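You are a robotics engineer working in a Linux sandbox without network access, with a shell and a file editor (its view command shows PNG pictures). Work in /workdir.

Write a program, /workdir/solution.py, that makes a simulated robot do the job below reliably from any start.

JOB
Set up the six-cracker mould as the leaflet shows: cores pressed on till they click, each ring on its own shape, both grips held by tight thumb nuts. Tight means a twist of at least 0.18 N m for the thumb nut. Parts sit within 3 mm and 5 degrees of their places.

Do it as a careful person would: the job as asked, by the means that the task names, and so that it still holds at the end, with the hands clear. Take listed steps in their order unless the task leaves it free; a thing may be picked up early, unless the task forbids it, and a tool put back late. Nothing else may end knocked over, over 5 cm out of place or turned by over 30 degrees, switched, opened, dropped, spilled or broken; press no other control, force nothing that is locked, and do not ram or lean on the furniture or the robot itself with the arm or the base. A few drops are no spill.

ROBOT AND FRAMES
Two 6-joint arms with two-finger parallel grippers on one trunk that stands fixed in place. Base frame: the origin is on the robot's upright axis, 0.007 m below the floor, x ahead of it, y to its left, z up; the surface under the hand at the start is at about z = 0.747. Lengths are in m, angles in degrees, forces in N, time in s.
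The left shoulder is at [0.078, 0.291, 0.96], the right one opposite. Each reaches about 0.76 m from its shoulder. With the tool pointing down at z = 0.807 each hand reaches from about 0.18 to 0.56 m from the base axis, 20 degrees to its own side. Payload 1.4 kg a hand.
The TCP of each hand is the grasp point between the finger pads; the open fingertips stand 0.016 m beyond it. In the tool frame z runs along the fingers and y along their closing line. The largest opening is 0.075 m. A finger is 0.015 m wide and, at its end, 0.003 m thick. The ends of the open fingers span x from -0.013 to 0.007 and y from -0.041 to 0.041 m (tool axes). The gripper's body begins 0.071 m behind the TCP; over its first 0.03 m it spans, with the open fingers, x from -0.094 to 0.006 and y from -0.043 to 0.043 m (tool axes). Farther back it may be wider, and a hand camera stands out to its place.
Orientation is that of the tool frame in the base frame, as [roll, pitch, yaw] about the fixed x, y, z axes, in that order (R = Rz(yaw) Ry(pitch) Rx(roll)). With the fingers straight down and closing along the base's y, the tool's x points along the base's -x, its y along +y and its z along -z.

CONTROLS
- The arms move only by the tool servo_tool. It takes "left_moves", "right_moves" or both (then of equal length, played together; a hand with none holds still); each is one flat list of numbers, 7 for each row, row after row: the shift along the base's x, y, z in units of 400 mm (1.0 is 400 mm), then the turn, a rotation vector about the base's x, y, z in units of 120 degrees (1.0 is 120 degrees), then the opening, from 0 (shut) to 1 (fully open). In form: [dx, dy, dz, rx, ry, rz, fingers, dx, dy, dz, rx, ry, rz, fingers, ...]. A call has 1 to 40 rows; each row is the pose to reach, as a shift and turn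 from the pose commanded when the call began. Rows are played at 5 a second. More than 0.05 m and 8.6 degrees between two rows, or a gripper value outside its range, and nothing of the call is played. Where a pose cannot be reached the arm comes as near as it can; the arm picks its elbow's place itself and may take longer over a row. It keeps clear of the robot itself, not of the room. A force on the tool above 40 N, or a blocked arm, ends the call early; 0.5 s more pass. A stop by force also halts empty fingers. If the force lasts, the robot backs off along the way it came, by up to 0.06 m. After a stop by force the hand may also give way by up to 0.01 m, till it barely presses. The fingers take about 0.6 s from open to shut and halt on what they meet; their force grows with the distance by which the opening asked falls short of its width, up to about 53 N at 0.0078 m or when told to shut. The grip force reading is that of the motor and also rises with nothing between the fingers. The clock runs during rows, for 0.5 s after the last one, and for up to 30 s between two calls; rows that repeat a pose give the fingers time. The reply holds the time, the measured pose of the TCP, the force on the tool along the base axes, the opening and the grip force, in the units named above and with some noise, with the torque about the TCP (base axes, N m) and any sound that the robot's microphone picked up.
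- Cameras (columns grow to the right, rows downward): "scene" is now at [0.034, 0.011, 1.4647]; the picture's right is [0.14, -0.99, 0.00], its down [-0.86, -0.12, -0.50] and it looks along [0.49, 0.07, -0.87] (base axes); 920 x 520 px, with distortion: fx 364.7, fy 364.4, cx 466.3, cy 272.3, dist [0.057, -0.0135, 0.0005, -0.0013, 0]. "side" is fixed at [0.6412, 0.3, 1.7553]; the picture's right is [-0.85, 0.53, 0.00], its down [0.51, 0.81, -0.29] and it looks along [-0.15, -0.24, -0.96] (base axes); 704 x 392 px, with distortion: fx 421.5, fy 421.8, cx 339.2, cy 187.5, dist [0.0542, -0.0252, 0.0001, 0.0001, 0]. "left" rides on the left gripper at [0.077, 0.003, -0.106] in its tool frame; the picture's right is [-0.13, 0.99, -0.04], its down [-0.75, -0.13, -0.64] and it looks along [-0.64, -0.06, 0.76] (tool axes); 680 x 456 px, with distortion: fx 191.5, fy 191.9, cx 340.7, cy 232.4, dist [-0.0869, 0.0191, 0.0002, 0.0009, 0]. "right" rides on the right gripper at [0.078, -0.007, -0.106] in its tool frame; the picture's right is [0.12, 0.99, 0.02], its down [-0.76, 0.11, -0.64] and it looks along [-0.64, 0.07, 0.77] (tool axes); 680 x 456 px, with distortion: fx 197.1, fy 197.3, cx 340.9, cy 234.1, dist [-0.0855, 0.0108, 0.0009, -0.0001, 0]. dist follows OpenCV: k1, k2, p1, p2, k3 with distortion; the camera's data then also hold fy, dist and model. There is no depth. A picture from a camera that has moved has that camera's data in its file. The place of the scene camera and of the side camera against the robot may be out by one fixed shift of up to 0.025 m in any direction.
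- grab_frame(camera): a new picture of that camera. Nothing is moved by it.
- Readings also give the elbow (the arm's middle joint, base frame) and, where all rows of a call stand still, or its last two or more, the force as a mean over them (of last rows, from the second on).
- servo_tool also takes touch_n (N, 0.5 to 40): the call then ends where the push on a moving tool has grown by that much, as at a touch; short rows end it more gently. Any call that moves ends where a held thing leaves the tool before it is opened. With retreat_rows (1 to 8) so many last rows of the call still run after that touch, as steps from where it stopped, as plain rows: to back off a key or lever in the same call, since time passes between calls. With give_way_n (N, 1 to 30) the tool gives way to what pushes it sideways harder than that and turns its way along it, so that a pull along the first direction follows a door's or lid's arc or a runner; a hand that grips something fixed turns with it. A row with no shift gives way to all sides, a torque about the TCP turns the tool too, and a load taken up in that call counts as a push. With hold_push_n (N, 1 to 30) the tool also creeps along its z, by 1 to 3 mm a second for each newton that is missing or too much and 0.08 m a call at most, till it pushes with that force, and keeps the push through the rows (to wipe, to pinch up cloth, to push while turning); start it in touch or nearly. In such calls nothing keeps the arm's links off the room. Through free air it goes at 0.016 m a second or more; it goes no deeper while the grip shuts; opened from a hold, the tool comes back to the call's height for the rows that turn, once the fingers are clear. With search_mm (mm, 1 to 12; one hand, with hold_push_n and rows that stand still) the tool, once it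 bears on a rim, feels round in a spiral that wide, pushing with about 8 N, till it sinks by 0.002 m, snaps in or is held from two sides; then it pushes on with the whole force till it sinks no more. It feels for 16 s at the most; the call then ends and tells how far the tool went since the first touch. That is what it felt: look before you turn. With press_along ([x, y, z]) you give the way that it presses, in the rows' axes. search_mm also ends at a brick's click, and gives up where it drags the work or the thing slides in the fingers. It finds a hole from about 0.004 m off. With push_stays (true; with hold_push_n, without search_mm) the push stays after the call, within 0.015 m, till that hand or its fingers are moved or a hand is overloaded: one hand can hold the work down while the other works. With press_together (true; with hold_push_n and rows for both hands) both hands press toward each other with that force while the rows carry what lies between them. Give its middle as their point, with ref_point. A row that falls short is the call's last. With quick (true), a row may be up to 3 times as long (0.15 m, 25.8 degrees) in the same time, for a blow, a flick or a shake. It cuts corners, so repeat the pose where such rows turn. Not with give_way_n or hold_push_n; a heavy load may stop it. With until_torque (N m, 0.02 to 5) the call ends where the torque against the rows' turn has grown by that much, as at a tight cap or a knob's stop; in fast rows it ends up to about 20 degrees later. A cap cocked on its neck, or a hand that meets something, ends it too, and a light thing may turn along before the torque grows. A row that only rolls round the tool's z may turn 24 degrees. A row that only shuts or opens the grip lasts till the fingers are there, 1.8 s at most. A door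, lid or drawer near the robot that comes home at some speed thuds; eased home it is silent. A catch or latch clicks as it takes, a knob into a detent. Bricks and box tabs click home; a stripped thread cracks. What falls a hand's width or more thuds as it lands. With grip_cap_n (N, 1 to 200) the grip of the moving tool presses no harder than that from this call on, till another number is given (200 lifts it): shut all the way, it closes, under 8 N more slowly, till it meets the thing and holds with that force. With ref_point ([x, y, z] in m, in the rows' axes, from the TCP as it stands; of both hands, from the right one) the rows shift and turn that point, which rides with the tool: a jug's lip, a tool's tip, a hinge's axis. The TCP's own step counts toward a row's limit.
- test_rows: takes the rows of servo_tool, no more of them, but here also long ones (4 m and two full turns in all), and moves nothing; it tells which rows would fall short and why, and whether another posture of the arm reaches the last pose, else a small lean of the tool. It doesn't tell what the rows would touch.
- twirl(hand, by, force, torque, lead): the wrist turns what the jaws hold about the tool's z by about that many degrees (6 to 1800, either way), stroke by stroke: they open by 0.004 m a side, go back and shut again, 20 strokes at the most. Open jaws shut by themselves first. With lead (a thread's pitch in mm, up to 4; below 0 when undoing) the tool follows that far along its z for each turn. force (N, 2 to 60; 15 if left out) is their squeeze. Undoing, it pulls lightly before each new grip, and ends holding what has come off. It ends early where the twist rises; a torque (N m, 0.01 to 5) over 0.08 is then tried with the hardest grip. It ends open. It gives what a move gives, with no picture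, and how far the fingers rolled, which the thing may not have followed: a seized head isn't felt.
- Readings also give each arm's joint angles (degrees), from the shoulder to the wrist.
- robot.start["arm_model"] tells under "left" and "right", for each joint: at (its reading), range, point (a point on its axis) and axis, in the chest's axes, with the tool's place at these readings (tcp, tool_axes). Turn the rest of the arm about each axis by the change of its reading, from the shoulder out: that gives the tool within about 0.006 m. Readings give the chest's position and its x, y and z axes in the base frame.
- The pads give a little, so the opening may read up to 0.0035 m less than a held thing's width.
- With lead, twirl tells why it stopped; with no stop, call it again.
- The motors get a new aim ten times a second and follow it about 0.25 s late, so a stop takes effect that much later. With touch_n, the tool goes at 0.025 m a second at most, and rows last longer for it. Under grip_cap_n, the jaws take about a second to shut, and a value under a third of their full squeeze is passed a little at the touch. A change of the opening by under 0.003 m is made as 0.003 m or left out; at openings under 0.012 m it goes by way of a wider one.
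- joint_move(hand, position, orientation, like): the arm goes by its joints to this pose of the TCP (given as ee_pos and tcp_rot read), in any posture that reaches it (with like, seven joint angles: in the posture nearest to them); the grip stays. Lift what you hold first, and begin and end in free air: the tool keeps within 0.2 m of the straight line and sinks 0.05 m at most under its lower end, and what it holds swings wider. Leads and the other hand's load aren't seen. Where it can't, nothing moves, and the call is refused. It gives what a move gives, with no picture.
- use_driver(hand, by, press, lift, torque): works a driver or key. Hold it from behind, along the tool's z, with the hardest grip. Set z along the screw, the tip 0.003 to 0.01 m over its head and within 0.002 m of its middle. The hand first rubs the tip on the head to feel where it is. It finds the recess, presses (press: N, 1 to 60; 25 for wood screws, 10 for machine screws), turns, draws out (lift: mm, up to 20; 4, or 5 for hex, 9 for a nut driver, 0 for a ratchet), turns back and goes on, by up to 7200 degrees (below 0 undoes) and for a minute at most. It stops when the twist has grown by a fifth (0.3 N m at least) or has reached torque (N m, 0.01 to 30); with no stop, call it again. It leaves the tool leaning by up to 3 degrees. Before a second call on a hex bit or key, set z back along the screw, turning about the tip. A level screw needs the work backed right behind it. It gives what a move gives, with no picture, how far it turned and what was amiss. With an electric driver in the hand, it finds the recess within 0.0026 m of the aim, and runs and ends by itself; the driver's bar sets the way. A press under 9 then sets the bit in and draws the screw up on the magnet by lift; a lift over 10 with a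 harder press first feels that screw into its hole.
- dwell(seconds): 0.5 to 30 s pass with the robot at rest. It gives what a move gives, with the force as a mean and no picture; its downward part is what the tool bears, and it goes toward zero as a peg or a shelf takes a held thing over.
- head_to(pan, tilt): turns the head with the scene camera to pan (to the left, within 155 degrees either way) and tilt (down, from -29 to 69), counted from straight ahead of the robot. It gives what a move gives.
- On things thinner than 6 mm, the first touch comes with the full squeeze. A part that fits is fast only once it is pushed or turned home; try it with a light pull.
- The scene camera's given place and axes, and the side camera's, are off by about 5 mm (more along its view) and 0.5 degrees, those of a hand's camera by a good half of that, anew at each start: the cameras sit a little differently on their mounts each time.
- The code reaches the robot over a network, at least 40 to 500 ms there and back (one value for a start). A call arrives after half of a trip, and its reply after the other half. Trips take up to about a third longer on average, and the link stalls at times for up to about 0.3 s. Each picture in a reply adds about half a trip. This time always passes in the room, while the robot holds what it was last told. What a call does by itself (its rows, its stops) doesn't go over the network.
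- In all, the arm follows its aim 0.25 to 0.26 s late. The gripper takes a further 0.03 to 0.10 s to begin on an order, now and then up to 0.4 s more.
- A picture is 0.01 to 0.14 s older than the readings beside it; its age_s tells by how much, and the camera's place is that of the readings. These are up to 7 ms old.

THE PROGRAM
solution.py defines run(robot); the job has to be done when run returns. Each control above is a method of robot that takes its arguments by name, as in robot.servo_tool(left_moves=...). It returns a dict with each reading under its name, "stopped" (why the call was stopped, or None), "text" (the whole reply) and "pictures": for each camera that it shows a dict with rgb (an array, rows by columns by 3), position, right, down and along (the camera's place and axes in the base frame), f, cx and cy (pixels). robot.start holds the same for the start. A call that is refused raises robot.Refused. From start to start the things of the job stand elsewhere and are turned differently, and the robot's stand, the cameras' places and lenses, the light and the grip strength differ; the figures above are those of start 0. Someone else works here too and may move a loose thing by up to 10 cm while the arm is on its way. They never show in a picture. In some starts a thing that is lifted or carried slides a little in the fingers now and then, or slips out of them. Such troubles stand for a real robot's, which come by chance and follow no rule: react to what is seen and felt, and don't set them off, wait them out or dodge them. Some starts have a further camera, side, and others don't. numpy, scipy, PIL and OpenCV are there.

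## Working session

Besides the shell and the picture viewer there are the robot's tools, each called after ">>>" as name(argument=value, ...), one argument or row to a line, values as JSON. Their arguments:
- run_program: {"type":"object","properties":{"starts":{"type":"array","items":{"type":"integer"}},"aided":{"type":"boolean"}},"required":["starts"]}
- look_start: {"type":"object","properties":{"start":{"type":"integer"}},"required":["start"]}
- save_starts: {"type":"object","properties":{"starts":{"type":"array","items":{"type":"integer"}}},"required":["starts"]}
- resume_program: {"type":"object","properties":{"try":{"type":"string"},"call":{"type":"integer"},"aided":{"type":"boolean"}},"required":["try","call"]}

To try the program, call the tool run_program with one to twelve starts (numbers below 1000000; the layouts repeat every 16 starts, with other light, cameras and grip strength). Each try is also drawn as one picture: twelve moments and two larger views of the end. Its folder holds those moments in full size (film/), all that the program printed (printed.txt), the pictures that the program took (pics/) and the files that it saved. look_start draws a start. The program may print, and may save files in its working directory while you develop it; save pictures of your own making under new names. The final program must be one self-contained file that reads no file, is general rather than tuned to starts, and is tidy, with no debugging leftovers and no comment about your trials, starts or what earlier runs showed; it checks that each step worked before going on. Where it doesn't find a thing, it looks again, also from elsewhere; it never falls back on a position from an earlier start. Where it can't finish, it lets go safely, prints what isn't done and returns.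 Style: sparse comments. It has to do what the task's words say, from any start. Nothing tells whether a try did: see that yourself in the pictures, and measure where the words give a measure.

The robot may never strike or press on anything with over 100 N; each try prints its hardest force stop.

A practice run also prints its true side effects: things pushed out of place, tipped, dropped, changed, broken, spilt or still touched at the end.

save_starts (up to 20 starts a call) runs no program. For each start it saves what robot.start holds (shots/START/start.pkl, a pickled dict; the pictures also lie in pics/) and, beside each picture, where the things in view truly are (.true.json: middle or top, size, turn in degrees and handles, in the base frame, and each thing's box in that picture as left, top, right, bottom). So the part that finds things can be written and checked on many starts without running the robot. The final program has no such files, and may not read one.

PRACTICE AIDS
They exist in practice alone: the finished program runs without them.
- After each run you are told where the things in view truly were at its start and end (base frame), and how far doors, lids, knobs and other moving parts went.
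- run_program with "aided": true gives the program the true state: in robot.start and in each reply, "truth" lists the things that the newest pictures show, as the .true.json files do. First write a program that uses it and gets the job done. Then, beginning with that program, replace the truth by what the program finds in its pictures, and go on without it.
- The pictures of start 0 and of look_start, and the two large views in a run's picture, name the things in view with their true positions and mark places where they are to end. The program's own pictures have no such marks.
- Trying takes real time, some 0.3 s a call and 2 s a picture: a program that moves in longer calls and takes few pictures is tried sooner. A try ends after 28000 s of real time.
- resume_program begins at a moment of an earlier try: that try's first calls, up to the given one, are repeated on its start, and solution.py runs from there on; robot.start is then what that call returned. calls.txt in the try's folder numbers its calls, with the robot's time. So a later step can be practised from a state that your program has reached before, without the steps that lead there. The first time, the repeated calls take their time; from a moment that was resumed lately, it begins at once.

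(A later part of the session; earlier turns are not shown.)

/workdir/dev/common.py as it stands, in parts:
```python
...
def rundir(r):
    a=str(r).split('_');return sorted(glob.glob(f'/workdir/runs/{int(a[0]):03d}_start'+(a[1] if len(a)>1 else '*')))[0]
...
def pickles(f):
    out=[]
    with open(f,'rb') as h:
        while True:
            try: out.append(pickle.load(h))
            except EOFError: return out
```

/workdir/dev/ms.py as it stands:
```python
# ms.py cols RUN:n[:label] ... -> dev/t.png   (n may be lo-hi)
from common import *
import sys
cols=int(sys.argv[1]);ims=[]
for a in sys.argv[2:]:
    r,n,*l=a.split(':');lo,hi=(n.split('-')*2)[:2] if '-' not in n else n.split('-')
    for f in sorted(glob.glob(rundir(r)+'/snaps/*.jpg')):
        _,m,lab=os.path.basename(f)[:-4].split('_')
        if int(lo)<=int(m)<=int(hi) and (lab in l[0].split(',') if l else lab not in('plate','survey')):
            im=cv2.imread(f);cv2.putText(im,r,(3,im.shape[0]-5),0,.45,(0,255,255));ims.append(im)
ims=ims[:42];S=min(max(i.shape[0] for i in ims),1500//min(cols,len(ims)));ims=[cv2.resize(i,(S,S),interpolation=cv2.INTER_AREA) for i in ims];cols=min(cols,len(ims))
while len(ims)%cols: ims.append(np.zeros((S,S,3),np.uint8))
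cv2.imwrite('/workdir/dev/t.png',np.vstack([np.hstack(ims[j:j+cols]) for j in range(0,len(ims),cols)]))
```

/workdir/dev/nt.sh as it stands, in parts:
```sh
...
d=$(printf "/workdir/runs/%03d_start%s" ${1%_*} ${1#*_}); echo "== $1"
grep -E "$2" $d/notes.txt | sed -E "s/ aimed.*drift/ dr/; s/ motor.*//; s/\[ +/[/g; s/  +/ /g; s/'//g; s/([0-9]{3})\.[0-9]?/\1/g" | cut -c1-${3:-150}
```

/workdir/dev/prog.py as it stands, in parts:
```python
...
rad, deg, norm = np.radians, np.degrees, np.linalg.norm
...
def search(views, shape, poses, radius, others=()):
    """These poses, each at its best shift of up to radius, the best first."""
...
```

>>> run_program(
  starts=[80,85,86,87,89],
  aided=true,
)

```text
start 80: the program ran to its end; ended at 815 s after 387 calls; force stops 0; side effects: gm core1 on the floor; gm nut1 on the floor; picture: runs/038_start80/film.png
truly, at the start (base frame, m): round ring middle [0.702, 0.274, 0.761], turned -53.0 degrees; six-sided ring middle [0.529, 0.263, 0.765], turned -44.0 degrees; square ring middle [0.452, 0.314, 0.765], turned -28.0 degrees; round ring middle [0.447, -0.223, 0.765], turned -37.0 degrees; six-sided ring middle [0.354, -0.178, 0.765], turned 37.0 degrees; square ring middle [0.57, -0.22, 0.765], turned -106.0 degrees; wooden grip middle [0.429, 0.158, 0.765], turned 63.0 degrees; wooden grip middle [0.37, -0.025, 0.765], turned 86.0 degrees; mould core middle [0.393, 0.211, 0.764], turned 46.0 degrees; mould core middle [0.292, 0.14, 0.755], turned -129.0 degrees; mould core middle [0.332, 0.107, 0.768], turned 144.0 degrees; mould core middle [0.322, 0.064, 0.764], turned 60.0 degrees; mould core middle [0.316, -0.01, 0.764], turned 74.0 degrees; mould core middle [0.319, -0.083, 0.764],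 turned -97.0 degrees; thumb nut middle [0.322, 0.266, 0.754], turned -180.0 degrees; thumb nut middle [0.277, -0.143, 0.763], turned 152.0 degrees
truly, at the end (base frame, m): round ring middle [0.703, 0.274, 0.761], turned -53.0 degrees; six-sided ring middle [0.529, 0.263, 0.765], turned -44.0 degrees; square ring middle [0.452, 0.314, 0.765], turned -28.0 degrees; round ring middle [0.447, -0.223, 0.765], turned -37.0 degrees; six-sided ring middle [0.354, -0.178, 0.765], turned 37.0 degrees; square ring middle [0.57, -0.22, 0.765], turned -106.0 degrees; wooden grip middle [0.563, 0.167, 0.781], turned -12.0 degrees; wooden grip middle [0.506, -0.109, 0.781], turned -12.0 degrees; mould core middle [0.394, 0.212, 0.764], turned 53.0 degrees; mould core middle [0.42, 0.623, 0.019], turned -107.0 degrees; mould core middle [0.332, 0.107, 0.768], turned 144.0 degrees; mould core middle [0.323, 0.065, 0.764], turned 51.0 degrees; mould core middle [0.317, -0.008, 0.764], turned 61.0 degrees; mould core middle [0.319, -0.085, 0.764], turned -82.0 degrees; thumb nut middle [0.564, 0.166, 0.797], turned 49.0 degrees; thumb nut middle [0.019, 0.3, 0.014], turned 68.0 degrees
Trying again: stopped in row 3 (left hand): the held thing left the tool; the commanded pose is now the measured one
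Trying again: a nut is not where it was seen
Trying again: stopped in row 5 (left hand): the held thing left the tool; the commanded pose is now the measured one
Trying again: a nut is not where it was seen
ion(*arguments)
    ~~~~~~^^^^^^^^^^^^
  File "solution.py", line 2121, in advance
    raise Trouble(f"no part for the {seats[0]} can be had")
<run_path>.Trouble: no part for the right nut can be had

start 85: the program ran to its end; ended at 1074 s after 515 calls; force stops 0; side effects: none; picture: runs/038_start85/film.png
truly, at the start (base frame, m): round ring middle [0.749, 0.285, 0.761], turned 88.0 degrees; six-sided ring middle [0.627, 0.28, 0.761], turned 144.0 degrees; square ring middle [0.534, 0.274, 0.761], turned 117.0 degrees; round ring middle [0.654, -0.209, 0.761], turned 178.0 degrees; six-sided ring middle [0.559, -0.214, 0.761], turned 175.0 degrees; square ring middle [0.758, -0.208, 0.761], turned 137.0 degrees; wooden grip middle [0.537, 0.156, 0.761], turned -121.0 degrees; wooden grip middle [0.537, -0.034, 0.761], turned 89.0 degrees; mould core middle [0.461, 0.25, 0.76], turned 13.0 degrees; mould core middle [0.447, 0.185, 0.76], turned -25.0 degrees; mould core middle [0.452, 0.1, 0.764], turned 116.0 degrees; mould core middle [0.447, 0.033, 0.764], turned -163.0 degrees; mould core middle [0.458, -0.01, 0.76], turned -20.0 degrees; mould core middle [0.478, -0.064, 0.76], turned -78.0 degrees; thumb nut middle [0.435, 0.29, 0.759], turned 170.0 degrees; thumb nut middle [0.493, -0.108, 0.759], turned -33.0 degrees
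truly, at the end (base frame, m): round ring middle [0.735, 0.286, 0.761], turned 88.0 degrees; six-sided ring middle [0.613, 0.28, 0.761], turned 144.0 degrees; square ring middle [0.52, 0.273, 0.761], turned 117.0 degrees; round ring middle [0.644, -0.209, 0.761], turned 178.0 degrees; six-sided ring middle [0.549, -0.215, 0.761], turned 175.0 degrees; square ring middle [0.748, -0.207, 0.761], turned 138.0 degrees; wooden grip middle [0.656, 0.201, 0.777], turned -180.0 degrees; wooden grip middle [0.658, -0.092, 0.777], turned 0.0 degrees; mould core middle [0.481, 0.216, 0.761], turned 75.0 degrees; mould core middle [0.477, -0.183, 0.764], turned 113.0 degrees; mould core middle [0.439, 0.099, 0.764], turned 117.0 degrees; mould core middle [0.434, 0.032, 0.764], turned -163.0 degrees; mould core middle [0.544, -0.135, 0.764], turned -104.0 degrees; mould core middle [0.469, -0.068, 0.761], turned -53.0 degrees; thumb nut middle [0.656, 0.201, 0.795], turned 51.0 degrees; thumb nut middle [0.658, -0.092, 0.795], turned 157.0 degrees
Trying again: a nut is not where it was seen
Trying again: there is no room to take a core
Trying again: a nut is not where it was seen

start 86: the program ran to its end; ended at 1226 s after 602 calls; force stops 0; side effects: none; picture: runs/038_start86/film.png
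truly, at the start (base frame, m): round ring middle [0.696, 0.31, 0.76], turned -23.0 degrees; six-sided ring middle [0.636, -0.218, 0.76], turned -76.0 degrees; square ring middle [0.463, 0.271, 0.76], turned -60.0 degrees; round ring middle [0.583, 0.294, 0.76], turned -171.0 degrees; six-sided ring middle [0.513, -0.242, 0.76], turned -154.0 degrees; square ring middle [0.721, -0.154, 0.76], turned -98.0 degrees; wooden grip middle [0.488, 0.125, 0.76], turned -113.0 degrees; wooden grip middle [0.502, -0.054, 0.76], turned 114.0 degrees; mould core middle [0.381, 0.198, 0.759], turned 108.0 degrees; mould core middle [0.385, 0.132, 0.759], turned 9.0 degrees; mould core middle [0.413, 0.08, 0.763], turned -142.0 degrees; mould core middle [0.428, -0.01, 0.763], turned 91.0 degrees; mould core middle [0.447, -0.06, 0.763], turned -136.0 degrees; mould core middle [0.446, -0.114, 0.763], turned 116.0 degrees; thumb nut middle [0.378, 0.283, 0.758], turned 103.0 degrees; thumb nut middle [0.442, -0.204, 0.758], turned 163.0 degrees
truly, at the end (base frame, m): round ring middle [0.682, 0.31, 0.76], turned -23.0 degrees; six-sided ring middle [0.622, -0.218, 0.76], turned -76.0 degrees; square ring middle [0.449, 0.271, 0.76], turned -60.0 degrees; round ring middle [0.569, 0.293, 0.76], turned -171.0 degrees; six-sided ring middle [0.499, -0.242, 0.76], turned -154.0 degrees; square ring middle [0.707, -0.154, 0.76], turned -99.0 degrees; wooden grip middle [0.623, -0.092, 0.775], turned -175.0 degrees; wooden grip middle [0.596, 0.189, 0.775], turned -175.0 degrees; mould core middle [0.513, 0.238, 0.763], turned -104.0 degrees; mould core middle [0.469, -0.162, 0.763], turned 149.0 degrees; mould core middle [0.399, 0.079, 0.763], turned -142.0 degrees; mould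 core middle [0.414, -0.01, 0.763], turned 91.0 degrees; mould core middle [0.433, -0.061, 0.763], turned -136.0 degrees; mould core middle [0.432, -0.114, 0.763], turned 116.0 degrees; thumb nut middle [0.597, 0.189, 0.792], turned 50.0 degrees; thumb nut middle [0.623, -0.092, 0.792], turned 152.0 degrees

start 87: the program ran to its end; ended at 1483 s after 730 calls; force stops 0; side effects: none; picture: runs/038_start87/film.png
truly, at the start (base frame, m): round ring middle [0.685, 0.311, 0.755], turned -26.0 degrees; six-sided ring middle [0.583, 0.3, 0.755], turned 72.0 degrees; square ring middle [0.588, -0.198, 0.755], turned -132.0 degrees; round ring middle [0.451, 0.269, 0.755], turned -106.0 degrees; six-sided ring middle [0.492, -0.261, 0.755], turned -145.0 degrees; square ring middle [0.746, -0.21, 0.755], turned 14.0 degrees; wooden grip middle [0.459, 0.098, 0.755], turned 102.0 degrees; wooden grip middle [0.489, -0.046, 0.755], turned 79.0 degrees; mould core middle [0.366, 0.205, 0.754], turned -39.0 degrees; mould core middle [0.425, 0.112, 0.754], turned 34.0 degrees; mould core middle [0.404, 0.038, 0.758], turned -7.0 degrees; mould core middle [0.424, -0.02, 0.758], turned 28.0 degrees; mould core middle [0.421, -0.077, 0.758], turned -166.0 degrees; mould core middle [0.421, -0.11, 0.758], turned -89.0 degrees; thumb nut middle [0.37, 0.286, 0.752], turned 60.0 degrees; thumb nut middle [0.436, -0.198, 0.752], turned 114.0 degrees
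truly, at the end (base frame, m): round ring middle [0.675, 0.309, 0.755], turned -26.0 degrees; six-sided ring middle [0.573, 0.299, 0.755], turned 72.0 degrees; square ring middle [0.571, -0.199, 0.755], turned -133.0 degrees; round ring middle [0.441, 0.266, 0.755], turned -108.0 degrees; six-sided ring middle [0.475, -0.261, 0.755], turned -145.0 degrees; square ring middle [0.729, -0.213, 0.755], turned 13.0 degrees; wooden grip middle [0.593, 0.186, 0.771], turned -175.0 degrees; wooden grip middle [0.619, -0.108, 0.771], turned 5.0 degrees; mould core middle [0.41, 0.211, 0.758], turned -151.0 degrees; mould core middle [0.403, 0.112, 0.754], turned -160.0 degrees; mould core middle [0.391, 0.039, 0.758], turned -8.0 degrees; mould core middle [0.41, -0.019, 0.758], turned 28.0 degrees; mould core middle [0.406, -0.077, 0.758], turned -167.0 degrees; mould core middle [0.405, -0.11, 0.758], turned -90.0 degrees; thumb nut middle [0.593, 0.186, 0.788], turned 29.0 degrees; thumb nut middle [0.619, -0.108, 0.788], turned -176.0 degrees
Trying again: there is no room to take a grip
Trying again: there is no room to take a grip
Trying again: stopped in row 2 (right hand): the held thing left the tool; the commanded pose is now the measured one
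Trying again: stopped in row 1 (right hand): the held thing left the tool; the commanded pose is now the measured one
Trying again: stopped in row 2 (right hand): the held thing left the tool; the commanded pose is now the measured one
Trying again: stopped in row 14 (right hand): the held thing left the tool; the commanded pose is now the measured one
Trying again: there is no room to take a nut

start 89: the program ran to its end; ended at 1263 s after 569 calls; force stops 0; side effects: none; picture: runs/038_start89/film.png
truly, at the start (base frame, m): round ring middle [0.679, 0.222, 0.752], turned -143.0 degrees; six-sided ring middle [0.606, 0.209, 0.752], turned -127.0 degrees; square ring middle [0.487, 0.237, 0.752], turned 57.0 degrees; round ring middle [0.557, -0.271, 0.752], turned 48.0 degrees; six-sided ring middle [0.483, -0.234, 0.752], turned -98.0 degrees; square ring middle [0.677, -0.283, 0.752], turned 77.0 degrees; wooden grip middle [0.466, 0.083, 0.752], turned 97.0 degrees; wooden grip middle [0.465, -0.09, 0.752], turned 72.0 degrees; mould core middle [0.416, 0.155, 0.751], turned -12.0 degrees; mould core middle [0.369, 0.125, 0.751], turned 96.0 degrees; mould core middle [0.387, 0.025, 0.751], turned -17.0 degrees; mould core middle [0.389, -0.017, 0.755], turned 151.0 degrees; mould core middle [0.385, -0.093, 0.755], turned 63.0 degrees; mould core middle [0.391, -0.135, 0.751], turned -53.0 degrees; thumb nut middle [0.432, 0.254, 0.749], turned -15.0 degrees; thumb nut middle [0.397, -0.178, 0.749], turned -105.0 degrees
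truly, at the end (base frame, m): round ring middle [0.597, 0.227, 0.752], turned -142.0 degrees; six-sided ring middle [0.524, 0.213, 0.752], turned -126.0 degrees; square ring middle [0.405, 0.24, 0.752], turned 57.0 degrees; round ring middle [0.481, -0.267, 0.752], turned 49.0 degrees; six-sided ring middle [0.406, -0.231, 0.752], turned -97.0 degrees; square ring middle [0.6, -0.278, 0.752], turned 77.0 degrees; wooden grip middle [0.541, 0.141, 0.769], turned 178.0 degrees; wooden grip middle [0.529, -0.169, 0.769], turned -2.0 degrees; mould core middle [0.347, 0.157, 0.751], turned 0.0 degrees; mould core middle [0.425, 0.154, 0.755], turned 167.0 degrees; mould core middle [0.342, -0.048, 0.755], turned 119.0 degrees; mould core middle [0.309, -0.015, 0.755], turned 152.0 degrees; mould core middle [0.306, -0.091, 0.755], turned 64.0 degrees; mould core middle [0.36, 0.03, 0.751], turned 0.0 degrees; thumb nut middle [0.609, -0.2, 0.754], turned -136.0 degrees; thumb nut middle [0.53, -0.168, 0.787], turned -27.0 degrees
Trying again: a nut is not where it was seen
Trying again: the right nut has left its place
Trying again: stopped in row 5 (right hand): the held thing left the tool; the commanded pose is now the measured one
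Trying again: a nut is not where it was seen
Trying again: no part for the left nut can be had
Trying again: a nut is not where it was seen
Trying again: no part for the left nut can be had
Trying again: there is no room to take a nut
p(move)
                 ~~~~~~~~~~~~^^^^^^
  File "solution.py", line 1754, in regrasp
    raise Trouble(f"there is no room to take a {move.part}")
<run_path>.Trouble: there is no room to take a nut
```

```bash
cd /workdir; cat > dev/nf.py <<'EOF'
# nut story: notes + true tilt
from common import *
import sys,re
for run in sys.argv[1:]:
    d=rundir(run);L=[(n,r['truth']) for n,name,k,r in pickles(d+'/log.pkl') if name=='grab_frame' and r.get('truth')];o=[]
    for l in open(d+'/notes.txt'):
        w=l.split()
        if l.startswith('  hole nut'): o.append(f"h{w[3]}/{w[7]}")
        if l.startswith('MOVE') and w[2]=='nut' and 'inf' not in l:
            p=np.array([float(x) for x in l.split('[')[1].split(']')[0].split()])/1e3;n=int(w[1]);T=[t for t in next(t for m,t in L if m>n) if 'nut' in t['name']]
            t=min(T,key=lambda t:np.linalg.norm(p-t['centre']),default=None);a=re.search(r"\('(\w+)', (-?\d+).*, (-?\d+)\)",l)
            o.append(f"\n M{n} t{re.search(r'tilt (\d+)',l)[1]}(true {t and t['tilt']} off {t and round(np.linalg.norm((p-t['centre'])[:2])*1e3)}) {a[1][0]}{a[2]}>{a[3]}{'S'*('None' not in l)}")
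        if l.startswith('  peck') and w[2]=='nut': o.append(l.split('[')[1].split(']')[0].split()[2])
        if l.startswith('TROUBLE') and('nut' in l or 'held' in l): o.append('!'+w[1]+' '+' '.join(w[2:7]))
        if l.startswith('tighten'): o.append('T'+w[3][0]+w[4])
        if l.startswith('FLIP'): o.append('FLIPPED')
    print(run,*o)
EOF
python3 dev/nf.py 38_80 38_85 38_86 38_87 38_89
```

```text
38_80 h0/0.71 
 M61 t180(true 0 off 3) l50>35 h90/0.46 
 M83 t90(true 90 off 5) l30>30 h90/1.44 
 M102 t90(true 90 off 5) l45>25 h0/1.01 FLIPPED h0/0.71 
 M182 t0(true 0 off 3) l15>15S 4.3 5.7 5.7 0.3 Tl25.0 h0/1.44 
 M302 t180(true 180 off 2) l50>35 !311 stopped in row 3 (left 
 M320 t180(true 180 off 6) l50>35 !342 a nut is not where h90/0.58 
 M351 t90(true 90 off 2) l50>35 !361 stopped in row 5 (left !374 a nut is not where !387 no part for the right
38_85 !61 a nut is not where FLIPPED !229 a nut is not where h0/0.74 
 M241 t0(true 0 off 0) l15>15S 3.7 1.2 Tl15.0 h0/0.56 
 M364 t0(true 0 off 2) r25>25S 5.3 1.4 Tr40.0
38_86 h0/0.64 
 M61 t180(true 0 off 1) l50>35 h90/0.83 
 M84 t90(true 90 off 2) l-25>50 h0/1.26 FLIPPED h0/0.64 
 M226 t0(true 0 off 2) l5>5S 5.2 5.6 2.5 Tl15.0 h0/1.32 
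 M375 t180(true 180 off 1) r45>39 h90/1.38 
 M396 t90(true 90 off 2) l-20>50 h0/0.64 
 M415 t0(true 0 off 2) r20>20S 3.9 1.8 Tr30.0
38_87 h0/0.61 
 M61 t180(true 0 off 8) l50>35 h90/0.84 
 M83 t90(true 90 off 6) l-25>50 h0/1.19 FLIPPED h0/0.67 
 M233 t0(true 0 off 4) r20>20S 3.8 4.9 1.3 Tr25.0 !357 stopped in row 2 (right Tr25.0 !425 stopped in row 1 (right Tr20.0 !449 stopped in row 2 (right Tr30.0 h0/1.31 
 M500 t180(true 180 off 8) r50>35 !510 stopped in row 14 (right h0/1.25 
 M520 t180(true 180 off 6) r50>35 h90/1.43 
 M540 t90(true 90 off 3) l50>35 !543 there is no room to h90/1.54 
 M552 t90(true 90 off 5) l45>29 h0/0.67 
 M575 t0(true 0 off 6) l15>15S 5.4 1.9 Tl15.0
38_89 h0/0.75 
 M61 t180(true 0 off 1) r50>35 h90/0.64 
 M84 t90(true 90 off 5) r15>15 h90/1.37 
 M103 t90(true 90 off 8) r-25>50 h0/1.37 FLIPPED !270 a nut is not where h0/1.31 
 M282 t180(true 180 off 3) l45>39 h0/0.70 
 M305 t0(true 0 off 3) r20>20S -4.3 -4.5 0.7 !334 the right nut has left h92/1.48 
 M345 t88(true 47 off 3) r-30>50 !352 stopped in row 5 (right !362 a nut is not where h0/0.70 
 M371 t0(true 0 off 3) r15>15S 4.6 6.2 6.4 6.4 1.8 Tr15.0 !513 no part for the left !524 a nut is not where !545 no part for the left h90/1.48 
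 M554 t90(true 90 off 3) r30>30 !556 there is no room to h90/1.14 
 M567 t90(true 90 off 2) r30>30 !569 there is no room to
```

```bash
cd /workdir && F='s/\[ +/[/g; s/  +/ /g; s/aimed.*drift/dr/'; sed -n '/MOVE 305/,/TROUBLE 334/p' runs/038_start89/notes.txt | sed -E "$F" | cut -c1-110; sed -n '/MOVE 351/,/TROUBLE 361/p' runs/038_start80/notes.txt | sed -E "$F" | cut -c1-70; grep -B2 "TROUBLE.*not where" runs/038_start85/notes.txt | sed -E "$F" | cut -c1-80; python3 dev/ms.py 6 38_89:311-330:nut,held 38_80:357-361:nut 38_85:58-61:nut 38_85:226-229:nut; python3 -c "
import cv2;i=cv2.imread('dev/t.png');cv2.imwrite('dev/t.png',cv2.resize(i,None,fx=.75,fy=.75,interpolation=cv2.INTER_AREA))"
```

```text
MOVE 305 nut [348.5 -154.3 751. ] tilt 0 cost 0.2 ('right', 20, 22, 'right nut', [529.7, -171.7, 804.5], 12, 2
 align 3 [1.5 0. 0. ]
 locate nut [-0. 0. -0.] tilt 0 merit 0.67
 locate nut [3.8 2.5 -5.1] tilt 0 merit 0.49
 landed [-6.1 0.3 5. ] opening 47.6
 locate nut [1.7 1. -2.2] tilt 0 merit 0.52
 landed [-2.6 0.4 3.3] opening 47.6
 held [-0.1 0. -0.2] [-0. 0.1 0. ] merit 0.51 gap -1.5
 held [-0.1 0. -0.8] [-0. -0.5 -0. ] merit 0.40 gap -1.5
 plate seen [0.6 -0. 1. 0.1 2.4 3.3]
 held [-0. -0. -1.4] [0. 1. -0.] merit 0.45 gap -1.5
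 peck 322 nut [-6. 4.4 -4.3] dr [0. 0.] moved [-0.5 1.1] motor [-6.2 1.5 -5.4]
 held [-0. -0. -1.6] [0. 1. 0.] merit 0.51 gap -1.5
 peck 326 nut [-5.6 -0.2 -4.5] dr [-1.2 0.3] moved [0. -0.5] motor [-6.4 -0.4 -5.3]
 held [-0.1 -0. -1.4] [0. -0.2 0. ] merit 0.50 gap -1.5
 peck 330 nut [0.3 0.9 0.7] dr [-2.5 -0.2] moved [-0. -0.9] motor [-2.2 -0.3 -0.7]
 confirm 334 right nut [-0.2 0.2 -1.6] tilt 0.2 merit 0.04
TROUBLE 334 the right nut has left its place ['advance', '<genexpr>', 'deliver', 'put_in', 'confirm']
MOVE 351 nut [363.7 136.5 768.3] tilt 90 cost 2.0 ('left', 50, -85, 'N
 align 5 [0. -1.5 0. ]
 locate nut [-0.1 -0.1 0. ] tilt 90 merit 0.82
 locate nut [0.2 5. 2.3] tilt 90 merit 0.73
 landed [6.2 0. -3.8] opening 45.1
 locate nut [0.1 0.1 0.1] tilt 90 merit 0.72
 landed [-0.7 -0.8 -1.2] opening 45.1
TROUBLE 361 stopped in row 5 (left hand): the held thing left the tool
calibration right 12 11 True
 align 3 [-1.5 3. 0. ]
TROUBLE 61 a nut is not where it was seen ['inspect', 'locate']
--
STATE 225 0 0 2 0
 align 4 [-1.5 3. 0. ]
TROUBLE 229 a nut is not where it was seen ['advance', '<genexpr>', 'deliver', '
```

View /workdir/dev/t.png

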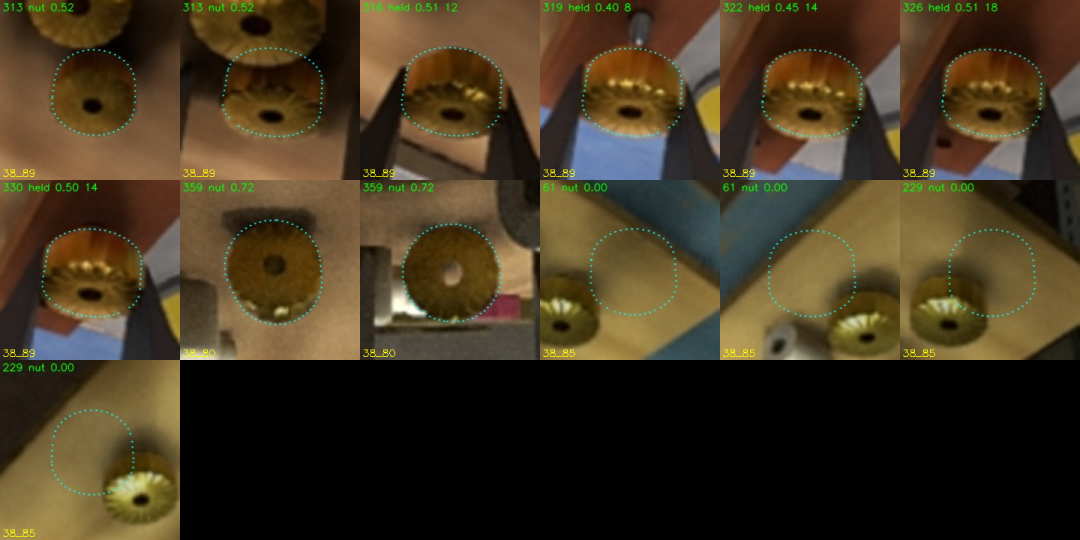

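```bash
cd /workdir; wc dev/src/*.py
```

```text
   164    780   5422 dev/src/a_geometry.py
   328   2229  16675 dev/src/b_vision.py
   207   1475  10448 dev/src/c_parts.py
   245   1319  11306 dev/src/d_arm.py
    79    530   4152 dev/src/e_calib.py
   308   2063  17880 dev/src/f_bench.py
   217   1644  12881 dev/src/g_plan.py
   190   1168  10207 dev/src/h_cell.py
   296   1860  16629 dev/src/i_handling.py
   161    776   7465 dev/src/j_job.py
  2195  13844 113065 total
```

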